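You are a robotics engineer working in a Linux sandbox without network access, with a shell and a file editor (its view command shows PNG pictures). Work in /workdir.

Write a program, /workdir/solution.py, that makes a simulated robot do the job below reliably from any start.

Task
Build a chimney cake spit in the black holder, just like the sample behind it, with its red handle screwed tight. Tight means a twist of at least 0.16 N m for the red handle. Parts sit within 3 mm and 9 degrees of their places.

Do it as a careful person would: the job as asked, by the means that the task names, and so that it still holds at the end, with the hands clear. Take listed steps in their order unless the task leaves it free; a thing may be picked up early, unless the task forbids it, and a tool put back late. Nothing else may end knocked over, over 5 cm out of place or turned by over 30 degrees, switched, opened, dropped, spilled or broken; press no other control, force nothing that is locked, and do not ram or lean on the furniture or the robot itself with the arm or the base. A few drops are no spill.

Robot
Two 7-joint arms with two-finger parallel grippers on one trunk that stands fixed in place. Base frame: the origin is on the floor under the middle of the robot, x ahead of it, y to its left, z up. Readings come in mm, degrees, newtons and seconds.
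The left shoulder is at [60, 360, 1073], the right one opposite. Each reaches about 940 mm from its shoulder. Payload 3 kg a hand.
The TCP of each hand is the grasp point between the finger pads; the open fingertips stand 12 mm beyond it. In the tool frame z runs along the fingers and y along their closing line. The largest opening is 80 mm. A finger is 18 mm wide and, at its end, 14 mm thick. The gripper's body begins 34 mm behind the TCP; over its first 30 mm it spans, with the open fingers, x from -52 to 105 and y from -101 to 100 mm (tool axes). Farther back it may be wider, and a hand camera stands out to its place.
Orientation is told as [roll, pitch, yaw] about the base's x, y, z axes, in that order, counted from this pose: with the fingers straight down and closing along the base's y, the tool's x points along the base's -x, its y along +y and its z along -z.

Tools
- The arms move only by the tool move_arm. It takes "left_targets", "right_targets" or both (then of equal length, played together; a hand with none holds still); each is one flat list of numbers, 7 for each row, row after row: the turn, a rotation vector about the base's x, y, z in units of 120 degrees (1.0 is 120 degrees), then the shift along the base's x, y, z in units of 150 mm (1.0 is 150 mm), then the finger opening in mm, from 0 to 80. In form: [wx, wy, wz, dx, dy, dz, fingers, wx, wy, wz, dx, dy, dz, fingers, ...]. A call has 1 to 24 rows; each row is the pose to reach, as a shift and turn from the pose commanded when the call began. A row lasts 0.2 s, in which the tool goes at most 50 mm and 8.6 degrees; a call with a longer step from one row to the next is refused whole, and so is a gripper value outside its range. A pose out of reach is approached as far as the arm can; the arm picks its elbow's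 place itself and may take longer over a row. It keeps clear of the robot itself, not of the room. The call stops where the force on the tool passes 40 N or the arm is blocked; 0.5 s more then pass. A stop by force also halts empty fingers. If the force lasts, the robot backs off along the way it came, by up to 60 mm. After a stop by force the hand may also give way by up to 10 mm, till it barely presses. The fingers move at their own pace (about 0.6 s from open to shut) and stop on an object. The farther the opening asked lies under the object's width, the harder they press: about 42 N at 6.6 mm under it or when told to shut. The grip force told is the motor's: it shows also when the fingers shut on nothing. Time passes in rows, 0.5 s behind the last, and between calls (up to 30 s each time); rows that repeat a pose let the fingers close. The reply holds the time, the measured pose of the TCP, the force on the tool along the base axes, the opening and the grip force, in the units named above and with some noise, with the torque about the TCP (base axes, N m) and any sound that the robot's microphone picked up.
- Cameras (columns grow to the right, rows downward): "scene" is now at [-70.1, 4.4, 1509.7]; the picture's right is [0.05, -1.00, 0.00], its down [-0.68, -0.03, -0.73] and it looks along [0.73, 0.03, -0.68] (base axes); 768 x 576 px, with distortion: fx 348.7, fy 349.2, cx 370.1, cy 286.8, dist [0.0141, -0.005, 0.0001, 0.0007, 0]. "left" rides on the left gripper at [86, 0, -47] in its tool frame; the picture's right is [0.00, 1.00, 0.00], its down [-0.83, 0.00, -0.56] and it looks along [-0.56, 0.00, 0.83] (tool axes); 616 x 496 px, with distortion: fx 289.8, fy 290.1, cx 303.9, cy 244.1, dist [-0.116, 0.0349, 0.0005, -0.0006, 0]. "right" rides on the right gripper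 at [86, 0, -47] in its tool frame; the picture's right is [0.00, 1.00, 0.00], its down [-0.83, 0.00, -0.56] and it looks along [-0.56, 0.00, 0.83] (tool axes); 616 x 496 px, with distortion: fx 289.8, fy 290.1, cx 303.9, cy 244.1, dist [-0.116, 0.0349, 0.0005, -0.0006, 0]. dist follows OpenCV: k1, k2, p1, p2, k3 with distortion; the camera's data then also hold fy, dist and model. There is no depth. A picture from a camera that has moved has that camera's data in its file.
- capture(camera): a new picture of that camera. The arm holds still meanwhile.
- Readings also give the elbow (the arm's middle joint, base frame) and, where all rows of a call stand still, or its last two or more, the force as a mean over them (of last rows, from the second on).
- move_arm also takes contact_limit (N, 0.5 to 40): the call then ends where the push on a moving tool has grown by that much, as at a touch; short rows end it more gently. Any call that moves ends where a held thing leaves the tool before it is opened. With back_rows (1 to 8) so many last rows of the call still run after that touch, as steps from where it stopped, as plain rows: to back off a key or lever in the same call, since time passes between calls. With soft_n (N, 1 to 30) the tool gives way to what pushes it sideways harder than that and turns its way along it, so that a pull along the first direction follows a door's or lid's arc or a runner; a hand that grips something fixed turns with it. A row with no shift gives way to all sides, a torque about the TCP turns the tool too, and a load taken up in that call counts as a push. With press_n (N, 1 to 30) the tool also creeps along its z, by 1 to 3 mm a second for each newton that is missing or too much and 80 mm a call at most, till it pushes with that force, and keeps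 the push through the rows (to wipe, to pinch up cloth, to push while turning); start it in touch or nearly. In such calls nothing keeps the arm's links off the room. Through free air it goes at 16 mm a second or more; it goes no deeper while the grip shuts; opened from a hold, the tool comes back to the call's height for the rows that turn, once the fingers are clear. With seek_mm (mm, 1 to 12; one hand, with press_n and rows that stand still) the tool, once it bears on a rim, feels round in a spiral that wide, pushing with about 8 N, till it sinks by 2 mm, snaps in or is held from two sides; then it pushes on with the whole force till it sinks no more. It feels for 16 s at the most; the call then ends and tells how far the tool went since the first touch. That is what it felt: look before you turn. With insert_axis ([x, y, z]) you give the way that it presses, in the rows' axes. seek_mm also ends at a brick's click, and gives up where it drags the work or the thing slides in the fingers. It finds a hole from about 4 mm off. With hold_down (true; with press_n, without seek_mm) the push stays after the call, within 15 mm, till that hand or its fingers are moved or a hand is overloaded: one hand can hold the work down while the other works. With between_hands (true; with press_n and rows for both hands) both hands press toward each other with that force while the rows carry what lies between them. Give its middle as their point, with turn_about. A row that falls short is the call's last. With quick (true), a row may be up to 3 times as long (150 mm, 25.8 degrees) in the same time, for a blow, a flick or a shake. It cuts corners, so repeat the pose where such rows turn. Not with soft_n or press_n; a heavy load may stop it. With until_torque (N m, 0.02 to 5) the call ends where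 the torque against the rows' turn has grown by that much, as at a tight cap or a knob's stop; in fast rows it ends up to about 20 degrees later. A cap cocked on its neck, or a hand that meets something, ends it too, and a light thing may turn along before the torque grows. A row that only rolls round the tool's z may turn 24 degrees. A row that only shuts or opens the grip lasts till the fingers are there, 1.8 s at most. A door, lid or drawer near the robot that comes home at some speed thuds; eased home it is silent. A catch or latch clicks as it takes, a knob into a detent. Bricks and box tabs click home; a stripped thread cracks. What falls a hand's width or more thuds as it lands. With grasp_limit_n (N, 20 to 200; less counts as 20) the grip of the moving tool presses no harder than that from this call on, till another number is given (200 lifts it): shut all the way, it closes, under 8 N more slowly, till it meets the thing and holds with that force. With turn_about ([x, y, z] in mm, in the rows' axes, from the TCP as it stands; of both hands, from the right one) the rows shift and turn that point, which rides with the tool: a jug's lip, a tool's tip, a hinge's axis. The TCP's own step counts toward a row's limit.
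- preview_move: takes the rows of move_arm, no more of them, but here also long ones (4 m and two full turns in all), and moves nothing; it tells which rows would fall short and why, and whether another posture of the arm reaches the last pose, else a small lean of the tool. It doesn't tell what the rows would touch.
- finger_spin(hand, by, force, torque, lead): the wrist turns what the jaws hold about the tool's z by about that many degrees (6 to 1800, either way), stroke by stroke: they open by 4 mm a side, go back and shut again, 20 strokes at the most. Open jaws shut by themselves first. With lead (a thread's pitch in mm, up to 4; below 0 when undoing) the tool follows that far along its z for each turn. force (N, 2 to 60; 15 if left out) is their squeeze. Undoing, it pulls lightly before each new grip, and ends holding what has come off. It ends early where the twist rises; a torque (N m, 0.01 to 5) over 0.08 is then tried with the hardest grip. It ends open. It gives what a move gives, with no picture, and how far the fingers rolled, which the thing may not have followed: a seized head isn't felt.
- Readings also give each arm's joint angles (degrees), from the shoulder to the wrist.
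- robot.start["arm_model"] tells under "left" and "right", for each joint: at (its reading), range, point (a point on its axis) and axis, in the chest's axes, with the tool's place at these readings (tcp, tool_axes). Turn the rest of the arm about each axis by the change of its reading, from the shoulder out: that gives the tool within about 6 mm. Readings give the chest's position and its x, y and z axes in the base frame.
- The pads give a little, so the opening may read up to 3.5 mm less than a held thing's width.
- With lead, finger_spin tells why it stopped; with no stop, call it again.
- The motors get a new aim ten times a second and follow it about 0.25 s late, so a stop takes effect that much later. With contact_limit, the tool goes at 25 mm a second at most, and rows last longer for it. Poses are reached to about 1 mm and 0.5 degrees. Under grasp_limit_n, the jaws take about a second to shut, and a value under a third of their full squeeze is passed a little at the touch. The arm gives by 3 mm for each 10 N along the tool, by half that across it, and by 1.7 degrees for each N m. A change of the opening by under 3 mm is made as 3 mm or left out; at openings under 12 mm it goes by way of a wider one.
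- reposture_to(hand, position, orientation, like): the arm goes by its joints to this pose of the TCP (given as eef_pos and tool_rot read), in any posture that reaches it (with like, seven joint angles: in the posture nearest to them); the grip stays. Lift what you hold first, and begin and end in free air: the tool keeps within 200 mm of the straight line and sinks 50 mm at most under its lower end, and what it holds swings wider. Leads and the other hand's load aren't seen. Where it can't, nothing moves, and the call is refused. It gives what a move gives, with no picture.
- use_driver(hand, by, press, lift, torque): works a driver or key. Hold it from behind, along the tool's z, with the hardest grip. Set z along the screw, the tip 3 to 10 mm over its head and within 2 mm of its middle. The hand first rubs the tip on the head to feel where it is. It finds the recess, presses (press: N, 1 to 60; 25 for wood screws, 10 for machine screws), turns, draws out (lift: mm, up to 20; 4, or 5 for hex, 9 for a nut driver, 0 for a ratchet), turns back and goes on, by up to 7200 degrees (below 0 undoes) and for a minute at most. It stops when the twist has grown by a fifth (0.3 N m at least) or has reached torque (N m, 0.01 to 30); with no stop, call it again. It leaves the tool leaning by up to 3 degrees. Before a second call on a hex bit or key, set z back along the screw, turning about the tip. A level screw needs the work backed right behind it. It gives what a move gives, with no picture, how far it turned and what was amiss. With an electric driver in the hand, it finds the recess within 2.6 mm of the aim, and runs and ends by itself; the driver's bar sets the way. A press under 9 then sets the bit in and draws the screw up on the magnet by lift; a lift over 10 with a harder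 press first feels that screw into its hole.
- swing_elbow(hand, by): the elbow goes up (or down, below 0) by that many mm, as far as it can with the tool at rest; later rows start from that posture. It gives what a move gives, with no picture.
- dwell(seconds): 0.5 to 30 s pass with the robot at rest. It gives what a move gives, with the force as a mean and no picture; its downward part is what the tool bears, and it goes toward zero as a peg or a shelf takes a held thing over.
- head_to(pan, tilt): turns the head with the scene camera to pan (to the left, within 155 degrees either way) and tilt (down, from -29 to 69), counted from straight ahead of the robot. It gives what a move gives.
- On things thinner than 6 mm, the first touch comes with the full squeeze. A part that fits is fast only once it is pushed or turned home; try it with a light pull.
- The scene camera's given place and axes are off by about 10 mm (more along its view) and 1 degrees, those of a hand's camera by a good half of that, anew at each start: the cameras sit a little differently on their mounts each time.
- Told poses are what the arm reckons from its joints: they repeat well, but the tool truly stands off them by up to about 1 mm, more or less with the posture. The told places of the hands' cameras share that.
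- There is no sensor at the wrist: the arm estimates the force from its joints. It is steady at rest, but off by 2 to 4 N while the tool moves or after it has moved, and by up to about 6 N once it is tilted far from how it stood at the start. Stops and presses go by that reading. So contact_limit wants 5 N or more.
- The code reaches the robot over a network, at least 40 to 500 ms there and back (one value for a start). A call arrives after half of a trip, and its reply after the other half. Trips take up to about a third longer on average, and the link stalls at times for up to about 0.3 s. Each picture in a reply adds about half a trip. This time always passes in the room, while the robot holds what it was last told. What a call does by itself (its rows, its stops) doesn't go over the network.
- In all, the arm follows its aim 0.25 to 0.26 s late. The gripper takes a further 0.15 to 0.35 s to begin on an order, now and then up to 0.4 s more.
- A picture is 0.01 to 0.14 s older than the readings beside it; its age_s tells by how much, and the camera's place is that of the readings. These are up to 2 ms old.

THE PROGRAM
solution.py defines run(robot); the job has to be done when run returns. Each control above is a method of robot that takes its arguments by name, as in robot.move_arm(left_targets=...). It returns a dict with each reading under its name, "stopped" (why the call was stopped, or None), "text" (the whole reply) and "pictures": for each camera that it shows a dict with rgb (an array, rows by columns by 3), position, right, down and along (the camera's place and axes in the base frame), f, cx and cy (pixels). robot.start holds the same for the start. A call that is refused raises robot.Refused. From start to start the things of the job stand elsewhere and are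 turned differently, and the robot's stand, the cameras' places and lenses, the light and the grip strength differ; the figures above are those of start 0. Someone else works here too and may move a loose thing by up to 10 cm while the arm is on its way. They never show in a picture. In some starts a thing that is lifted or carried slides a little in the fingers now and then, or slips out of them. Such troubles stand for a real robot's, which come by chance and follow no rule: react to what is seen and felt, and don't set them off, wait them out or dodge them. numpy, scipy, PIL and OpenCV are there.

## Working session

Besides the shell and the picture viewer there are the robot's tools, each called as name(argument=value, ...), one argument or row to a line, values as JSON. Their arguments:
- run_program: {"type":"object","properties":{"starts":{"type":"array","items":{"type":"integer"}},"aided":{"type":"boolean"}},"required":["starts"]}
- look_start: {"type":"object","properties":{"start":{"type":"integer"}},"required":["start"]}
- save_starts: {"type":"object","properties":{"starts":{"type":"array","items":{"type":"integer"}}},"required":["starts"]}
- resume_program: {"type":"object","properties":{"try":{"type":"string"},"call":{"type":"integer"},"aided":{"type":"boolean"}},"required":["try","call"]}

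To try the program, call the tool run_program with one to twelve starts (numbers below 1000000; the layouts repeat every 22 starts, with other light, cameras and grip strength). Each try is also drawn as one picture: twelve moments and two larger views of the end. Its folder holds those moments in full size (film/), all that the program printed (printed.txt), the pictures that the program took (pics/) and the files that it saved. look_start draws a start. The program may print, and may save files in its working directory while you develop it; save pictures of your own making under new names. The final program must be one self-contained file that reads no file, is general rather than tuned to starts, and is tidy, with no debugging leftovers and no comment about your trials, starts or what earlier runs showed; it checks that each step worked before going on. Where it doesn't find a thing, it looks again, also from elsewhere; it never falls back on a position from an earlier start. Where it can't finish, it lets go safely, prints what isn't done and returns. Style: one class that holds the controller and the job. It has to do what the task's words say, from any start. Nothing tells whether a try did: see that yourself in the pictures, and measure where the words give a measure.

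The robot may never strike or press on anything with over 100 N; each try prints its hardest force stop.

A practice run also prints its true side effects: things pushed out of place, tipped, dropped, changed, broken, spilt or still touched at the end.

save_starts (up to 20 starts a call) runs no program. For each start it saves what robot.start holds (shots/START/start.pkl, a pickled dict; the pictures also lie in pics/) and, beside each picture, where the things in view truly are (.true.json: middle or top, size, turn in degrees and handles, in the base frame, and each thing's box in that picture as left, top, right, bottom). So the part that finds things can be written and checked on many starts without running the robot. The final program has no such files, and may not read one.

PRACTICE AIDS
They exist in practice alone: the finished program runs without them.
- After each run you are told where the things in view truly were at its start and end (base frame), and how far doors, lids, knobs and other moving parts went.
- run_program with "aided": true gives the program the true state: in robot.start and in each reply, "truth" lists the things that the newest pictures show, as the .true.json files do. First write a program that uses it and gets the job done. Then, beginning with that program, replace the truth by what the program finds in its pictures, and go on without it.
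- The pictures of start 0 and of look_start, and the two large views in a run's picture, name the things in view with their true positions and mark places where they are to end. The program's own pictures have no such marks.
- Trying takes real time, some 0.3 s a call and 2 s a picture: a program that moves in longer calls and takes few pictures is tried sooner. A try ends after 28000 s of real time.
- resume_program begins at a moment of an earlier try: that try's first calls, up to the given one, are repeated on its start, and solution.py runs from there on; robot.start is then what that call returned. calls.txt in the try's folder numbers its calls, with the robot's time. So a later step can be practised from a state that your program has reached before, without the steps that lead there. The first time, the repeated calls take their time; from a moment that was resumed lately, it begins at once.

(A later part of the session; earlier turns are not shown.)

View /workdir/runs/047_start105/film.png

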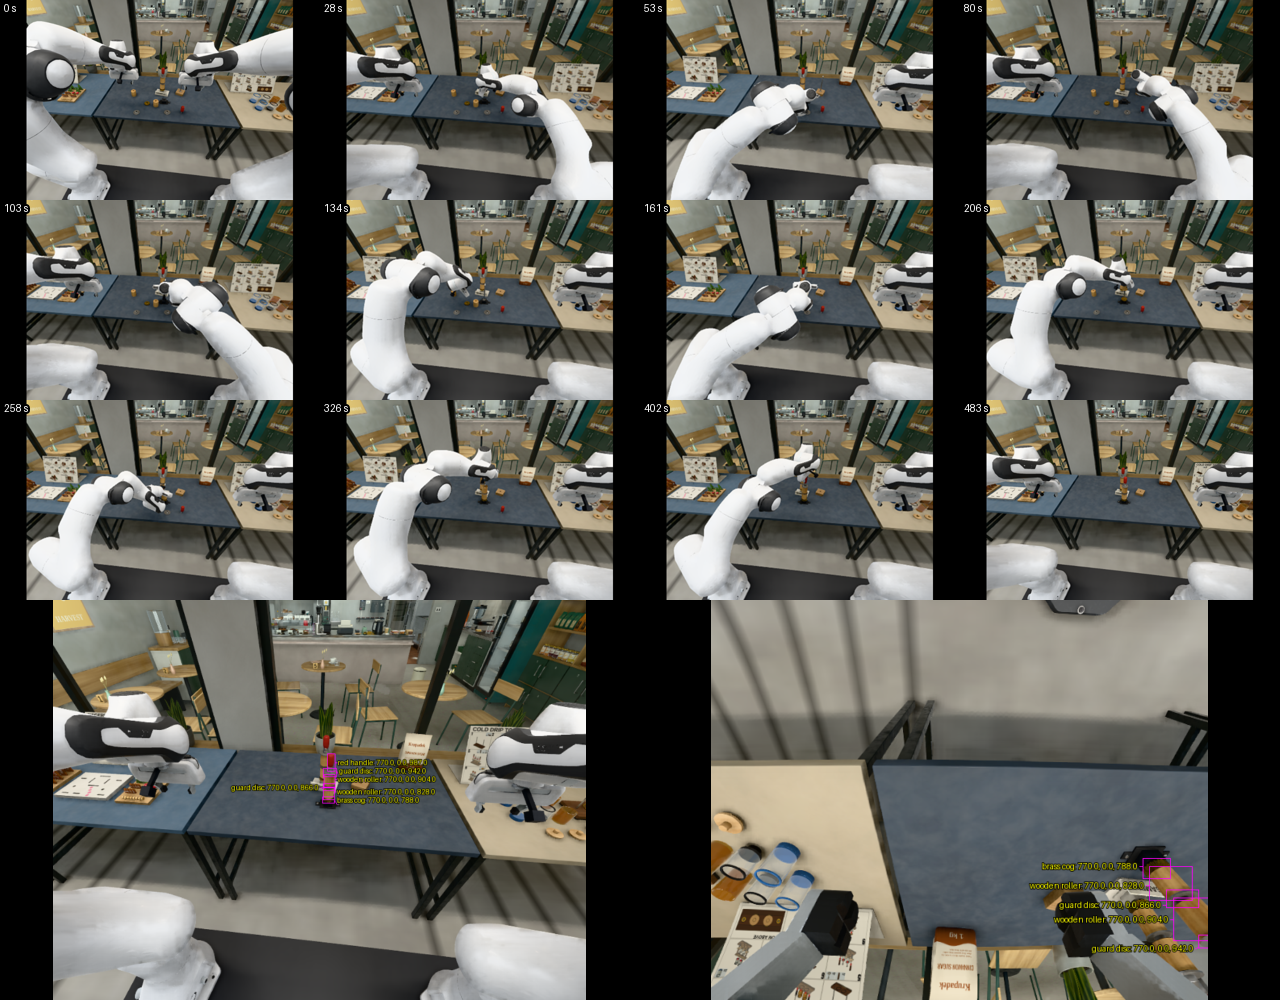

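View /workdir/runs/047_start109/film.png

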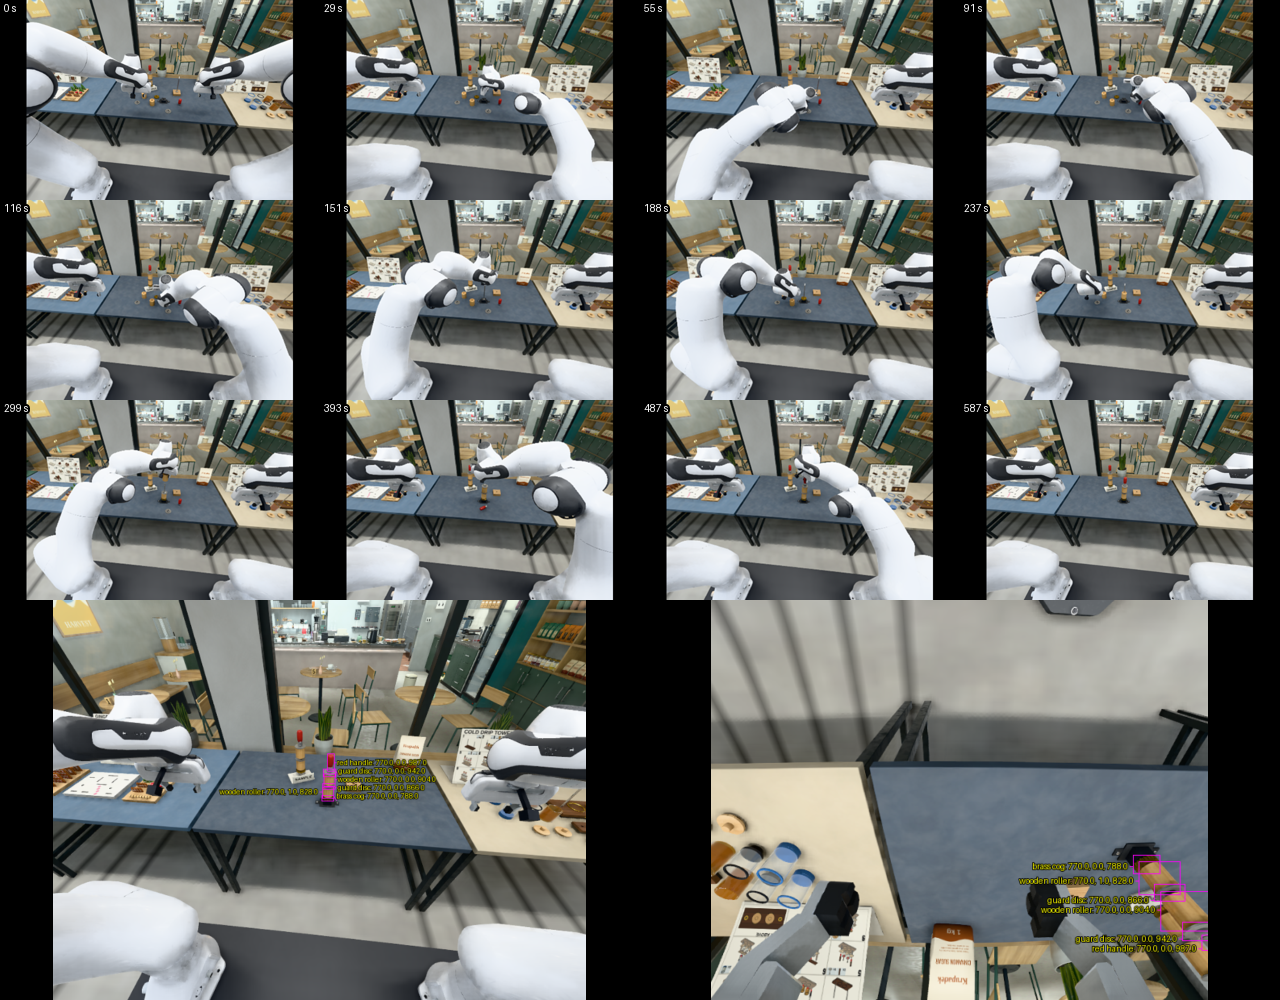

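View /workdir/runs/047_start106/film.png

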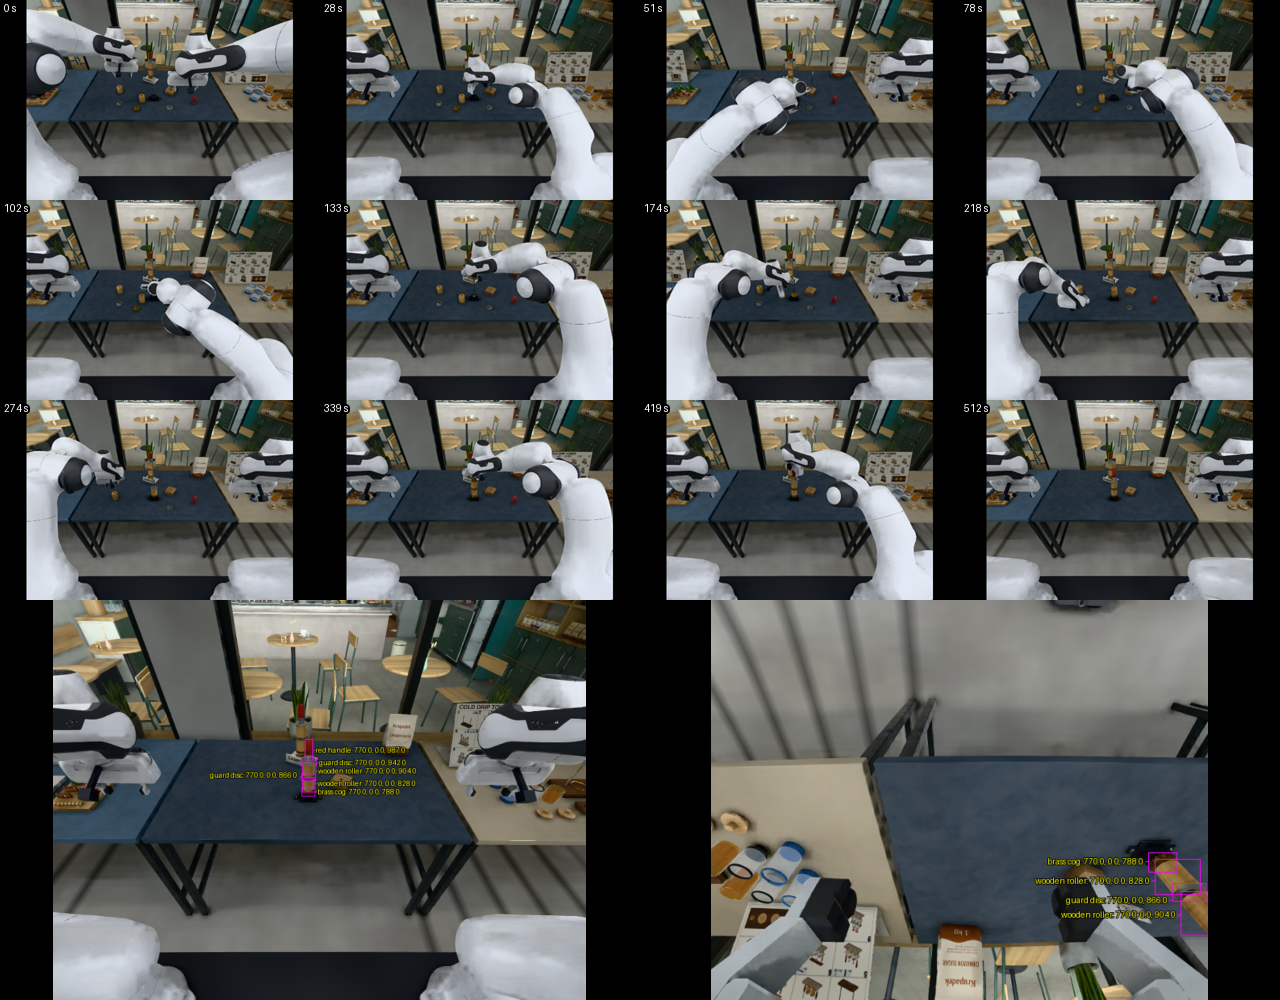

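View /workdir/runs/047_start107/film.png

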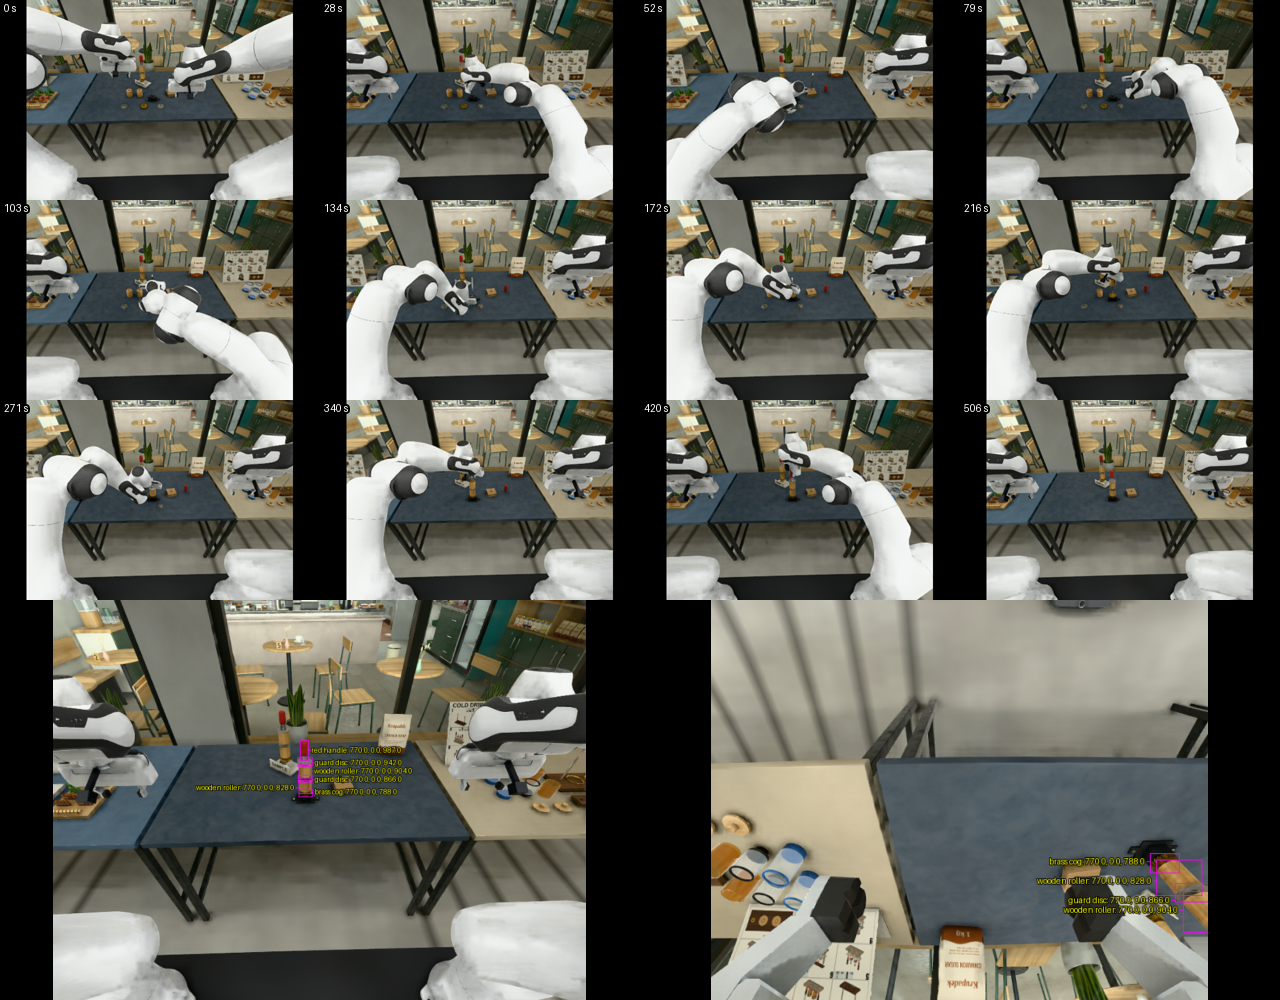

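View /workdir/runs/047_start108/film.png

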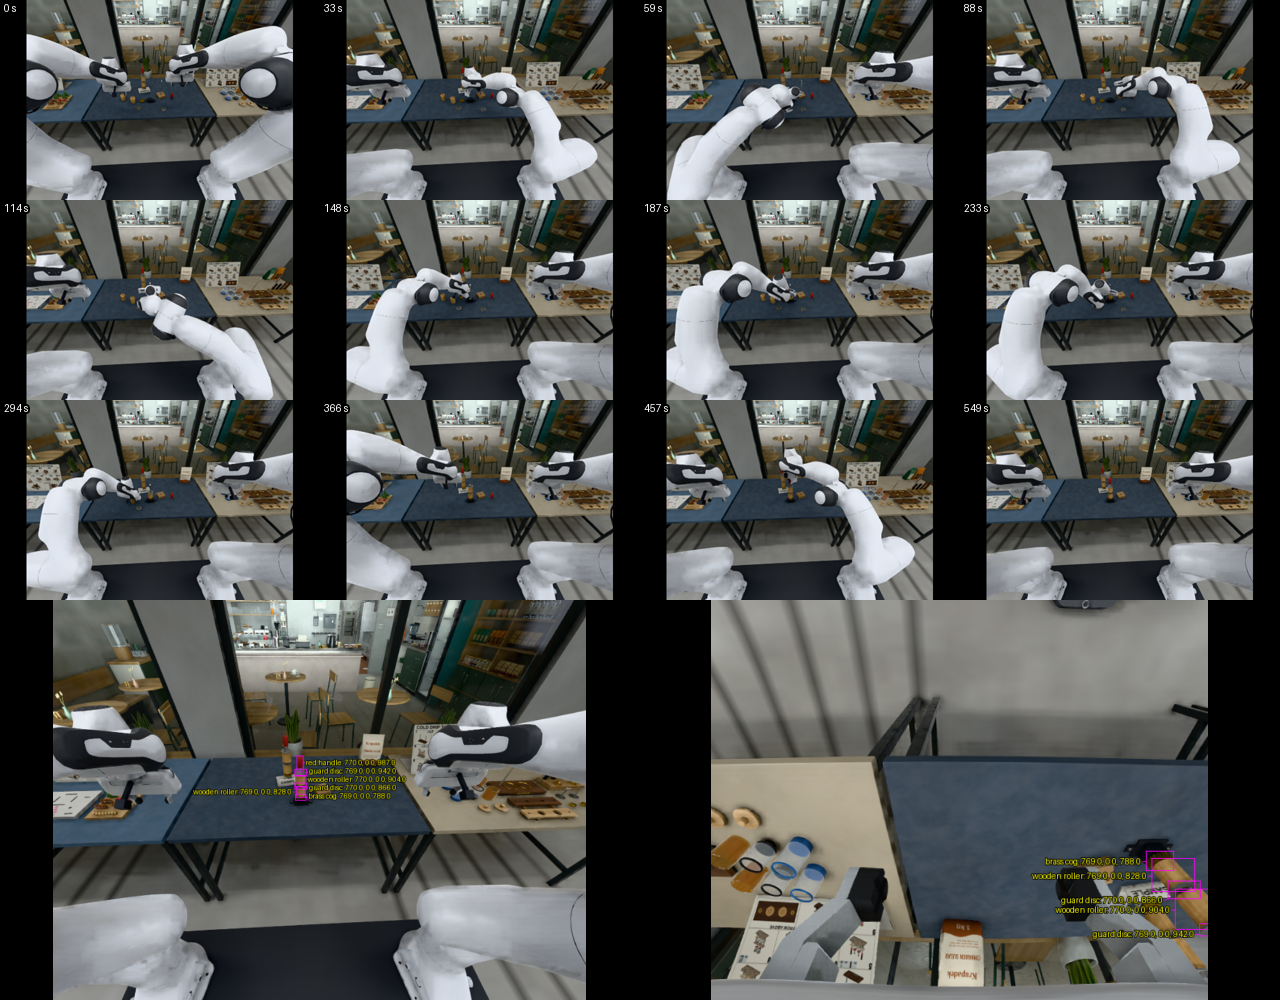

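```bash
cd /workdir && ls runs/047_start109; tail -22 runs/047_start109/calls.txt | cut -c1-260; echo; for d in runs/046_start10[0-4] runs/047_start10[5-9]; do echo "== $d"; grep -i -E "torque|twist" $d/calls.txt | tail -3 | cut -c1-260; done
```

```text
calls.txt
film
film.png
pics
printed.txt
solution.py
281 553.5 s move_arm
282 554.8 s move_arm
283 556.7 s move_arm
284 557.9 s move_arm
285 559.5 s move_arm
286 561.8 s move_arm
287 563.1 s move_arm
288 564.4 s move_arm
289 565.5 s move_arm
290 567.0 s move_arm
291 569.5 s move_arm
292 570.8 s move_arm
293 571.7 s move_arm
294 572.8 s move_arm
295 574.2 s move_arm
296 575.5 s move_arm
297 577.0 s move_arm
298 578.3 s move_arm
299 581.3 s move_arm
300 582.6 s move_arm
301 582.8 s capture
302 586.8 s move_arm

== runs/046_start100
== runs/046_start101
== runs/046_start102
== runs/046_start103
== runs/046_start104
== runs/047_start105
== runs/047_start106
== runs/047_start107
== runs/047_start108
== runs/047_start109
```

```bash
cd /workdir && cmp solution.py runs/047_start109/solution.py && echo same && python3 dev/lint.py; grep -n -E "^import|^from|^class |^def |open\(|print\(|truth|DEBUG|pickle|imwrite|\.save" solution.py; echo; grep -n -i -E "torque|tight" solution.py
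```

```text
same
1509 lines
7:import itertools
8:from contextlib import suppress
9:from functools import partial
10:from types import SimpleNamespace as Record
12:import cv2
13:import numpy as np
14:from scipy.optimize import least_squares
15:from scipy.spatial.transform import Rotation
22:def pose(position=(0, 0, 0), turn=(0, 0, 0)):
30:def tool_pose(position, yaw, lean):
35:def yaw_of(tool):
39:def lean_of(tool):
43:def shifted(matrix, shift):
49:def carried(matrix, points):
54:def within(matrix, points):
59:def unit(vectors):
63:def heading(yaw):
67:def bearing(vector):
71:def wrapped(angle, period=360):
75:def difference(start, end):
81:def steps(start, end, step, turn_step, middle_yaw):
95:def batches(rows, size):
99:def lattice(*axes):
105:def polygon(radii, angles):
114:def solid(outline, profile, place=(0, 0, 0)):
133:def bore(half_width, height):
141:def shape(name, colour, core, symmetry, solids, least=0.5, blur=0.5):
157:def raised(form, height):
194:def from_afar(form):
198:def middle(form, place):
202:def distance(form, place, other):
206:def room_around(form, place, points):
212:def stance(place):
217:def turned_over(form, place):
221:def has_bore(form):
225:def bore_of(form):
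229:def upright_poses(form):
234:def fallen_poses(form):
242:def inside(form, points):
253:def contour(form, eye, count):
285:def make_view(picture, mount, gap):
309:def paint(mask, pixels, value):
313:def claim(view, form, place):
318:def expect(view, form, place):
323:def camera_pose(view):
327:def project(view, points):
340:def sample(image, pixels):
347:def projected_edges(view, points, directions):
354:def tints(rgb):
359:def colour_map(view, colour):
368:def edge_map(view, blur):
379:def edge_scores(view, form, place, shifts, blur, count=150):
392:def likeness(view, form, place):
396:def least_likeness(view, form, place):
401:def covered(view, mask, points):
406:def colour_share(view, form, place):
410:def match_edges(view, form, place, reach):
430:def misfit(matches, place):
436:def fit(views, form, place, spread, frame=None, reaches=(5, 3, 2, 2), mount=None, matches=None):
466:def best_fit(view, form, places, shifts, spread, frame=None):
475:def loose_match(view, form, place):
481:def with_bore(view, form, place):
490:def search(view, form, rests, spots):
519:def stray_spindle(view, spots, stands):
533:def evidence(view, form, place):
539:def in_sight(view, form, place):
544:def exact_pose(view, form, place):
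575:def opening_for(width):
579:def hand_boxes(opening):
592:def between_pads(in_tool):
600:def shoulder(hand):
604:def outward(hand, place):
609:def twist_of(hand, tool):
614:def spare_reach(hand, tool):
619:def hand_room(tool, opening, points):
628:def wrist_room(hand, tool, points):
637:class SpitBuilder:
1420:                print(f"Setback: {setback}")
1501:            print(f"Stopped: {failure}. Not done: {', '.join(missing) or 'parking the hand'}.")
1507:def run(robot):

1:"""Builds the chimney cake spit in the black holder and screws its red handle tight.
655:        self.tight = False
1403:        if stopped and "torque" not in stopped:
1461:        """Turns the handle home from above, stroke by stroke. Returns whether it is tight and down on the stack."""
1468:        tight = False
1473:                tight = (self.stroke(low, -90, 170, 25, sink=0.5, until_torque=0.25)
1474:                         and all(self.stroke(low, -20, 40, 36, turn_step=2, until_torque=0.4) for _ in range(2)))
1475:                if tight:
1482:        return tight and lift is not None and lift < 2.5
1493:        self.tight = True
1500:            missing = [form.name for form in (SPINDLE, *STACK)][len(self.built):] + ["tightening"] * (not self.tight)
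```

```bash
cd /workdir && sed -n '1330,1508p' solution.py
```

```text
        if way < 3:
            return
        # The spindle keeps the part level while the lightly shut pads swivel on it.
        top = max(tool[2, 3] - part[2, 3] - form.height, -5)
        pivot = pose(within(tool, tool[:3, 3] - (top + 13) / 2 * UP))
        self.move(tool @ pivot @ pose(turn=(0, lean_of(tool) - GUIDE_LEAN, 0)) @ np.linalg.inv(pivot),
                  turn_step=3, grasp_limit_n=20)
        low, cloud = self.aim[self.hand], self.obstacles(spit=False)
        for _ in range(int(way)):
            lower = shifted(low, -UP)
            if self.headroom(lower) < 3 or self.clearance(self.hand, lower, opening_for(self.held.width), cloud) < 6:
                break
            low = lower
        for limit in (8, 14, 20):
            if self.feel(low, limit=limit) < 12:
                break

    def put_on(self, seat):
        """Takes the held part to its place and lets go of it."""
        if self.held.form is SPINDLE:
            self.feel(self.holding_at(seat - 1, self.engage(STUB, 0.9)), step=3)
        elif self.held.form is HANDLE:
            self.feel(self.holding_at(seat + 4, self.engage(SPINDLE.height, 3.0)), step=1, limit=6)
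        elif seat > TAPER - 15:
            self.feel(self.holding_at(seat, self.engage(SPINDLE.height, 2.0)), step=3)
        else:
            self.pass_taper(seat, self.engage(SPINDLE.height, 2.0))
            self.guide_down(seat)
        self.release()

    def unstick(self, form, seat, height):
        """Grips a part that has caught on the taper at that height, and leads it on to its seat."""
        spec, place = GRIPS[form.name], self.on_spit(height)
        grip = tool_pose(spec.heights[0] * UP, outward(self.hand, place) - yaw_of(place), spec.leans[0])
        self.opening[self.hand] = opening_for(spec.width)
        self.travel(shifted(place @ grip, 50 * UP))
        if self.grasp(Record(form=form, place=place), Record(grip=grip, width=spec.width, turn=0, aside=None)):
            self.held.engaged = True
            self.pass_taper(seat, np.zeros(3))
            self.guide_down(seat)
            self.release()

    def let_go_safely(self):
        """Frees the hand without dropping anything."""
        if not self.is_holding():
            self.held = None
            self.set_fingers(max(self.opening[self.hand], 55))
            self.robot.dwell(seconds=3)  # what has fallen comes to rest
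        elif self.held.engaged:
            self.release()
        else:
            self.move(shifted(self.aim[self.hand], 15 * UP), step=10)
            if self.held.form is SPINDLE and stance(self.held.home) > 0:
                self.held.target = self.held.home
                self.put_on(0)
            else:
                self.set_down(self.held.home)

    def roll(self, angle, turn_step=20, sink=0.0, **options):
        """Turns the hand about its fingers' direction. Returns why it stopped, or None."""
        start, count = self.aim[self.hand], int(abs(angle) / turn_step) + 1
        way = [start @ pose(share * sink * UP, share * angle * UP) for share in np.arange(1, count + 1) / count]
        return self.play(way, **options)

    def stroke(self, over, begin, angle, force, **options):
        """Grips the handle with the hand rolled to begin, and turns it. Returns whether the twist stopped that."""
        self.set_fingers(opening_for(GRIPS[HANDLE.name].width))
        self.roll(wrapped(yaw_of(self.aim[self.hand]) - yaw_of(over)) + begin)
        self.move(over @ pose(turn=begin * UP), settle=1)
        self.set_fingers(0, force)
        if abs(self.gap() - GRIPS[HANDLE.name].width) > 5:
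            raise RuntimeError("the handle is not between the fingers")
        stopped = self.roll(angle, **options)
        if stopped and "torque" not in stopped:
            raise RuntimeError(stopped)
        return bool(stopped)

    # --- the job

    def persist(self, step, failure, attempts=3):
        """Calls step(attempt) until it tells that it is done, and frees the hand after each setback."""
        troubled = False
        for attempt in range(attempts):
            try:
                if troubled:
                    self.let_go_safely()
                troubled = False
                if step(attempt):
                    return
            except (RuntimeError, self.robot.Refused) as setback:
                print(f"Setback: {setback}")
                troubled, self.upset = True, bool(self.holder)
        raise RuntimeError(failure)

    def find_holder(self, attempt):
        for hand in SIDES:
            self.survey(hand, SURVEYS[attempt])
        return self.look_around(lambda: self.known(HOLDER), HOLDER)

    def is_seated(self, form, seat):
        """Looks whether a part is in its place. One that has caught on the way there is helped on."""
        for _ in range(3):
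            lift = self.lift_over(form, seat)
            if not has_bore(form) or (lift is not None and lift < 4):
                return lift is not None
            lift = self.lift_over(form, TAPER)
            if lift is None:
                return False
            self.unstick(form, seat, TAPER + lift)
        raise RuntimeError(f"the {form.name} is stuck on the spindle")

    def install(self, form, seat, attempt):
        """Returns True if the part is seen in its place; else makes an attempt to get it there."""
        if attempt:
            self.survey(self.hand)
        if self.unchecked:
            seated = self.is_seated(form, seat)
            self.unchecked = []
            if seated:
                self.built.append((form, seat))
                self.things = [thing for thing in self.things if self.loose_count(thing.form)]
                return True
            self.upset = True
        self.pick(form, seat)
        try:
            self.put_on(seat)
        finally:
            self.unchecked = [(form, seat)]
        return False

    def screw(self, attempt):
        """Turns the handle home from above, stroke by stroke. Returns whether it is tight and down on the stack."""
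        seat = SEATS[-1]
        point, yaw = self.on_spit(seat + 53)[:3, 3], outward(self.hand, self.on_spit(0))
        over, leaning = tool_pose(point, yaw, 1.5), tool_pose(point, yaw, 25)
        self.opening[self.hand] = opening = opening_for(GRIPS[HANDLE.name].width)
        self.travel(leaning @ pose(-65 * UP))
        self.move(leaning, over, step=20)
        tight = False
        try:
            for count in range(14):
                low = shifted(over, -min(0.5 * count + 2 * attempt, 4) * UP)
                # The twist is only estimated, so a stop counts when two slow, firm strokes bear it out.
                tight = (self.stroke(low, -90, 170, 25, sink=0.5, until_torque=0.25)
                         and all(self.stroke(low, -20, 40, 36, turn_step=2, until_torque=0.4) for _ in range(2)))
                if tight:
                    self.roll(-6, turn_step=2)  # takes the spindle back to the middle of its play in the holder
                    break
        finally:
            self.set_fingers(opening)
            self.move(over, leaning, leaning @ pose(-65 * UP), step=20)
        lift = self.lift_over(HANDLE, seat)
        return tight and lift is not None and lift < 2.5

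    def build(self):
        self.use("right")
        self.persist(self.find_holder, "the black holder was not found")
        for hand in ("right", "left"):
            self.use(hand)
            self.persist(self.calibrate, "the black holder could not be measured")
        for form, seat in [(SPINDLE, 0), *zip(STACK, SEATS)]:
            self.persist(partial(self.install, form, seat), f"the {form.name} could not be put in its place", 14)
        self.persist(self.screw, "the red handle could not be screwed home")
        self.tight = True
        self.park()

    def run(self):
        try:
            self.build()
        except Exception as failure:
            missing = [form.name for form in (SPINDLE, *STACK)][len(self.built):] + ["tightening"] * (not self.tight)
            print(f"Stopped: {failure}. Not done: {', '.join(missing) or 'parking the hand'}.")
            with suppress(RuntimeError, self.robot.Refused):
                self.let_go_safely()
                self.park()


def run(robot):
    SpitBuilder(robot).run()
```

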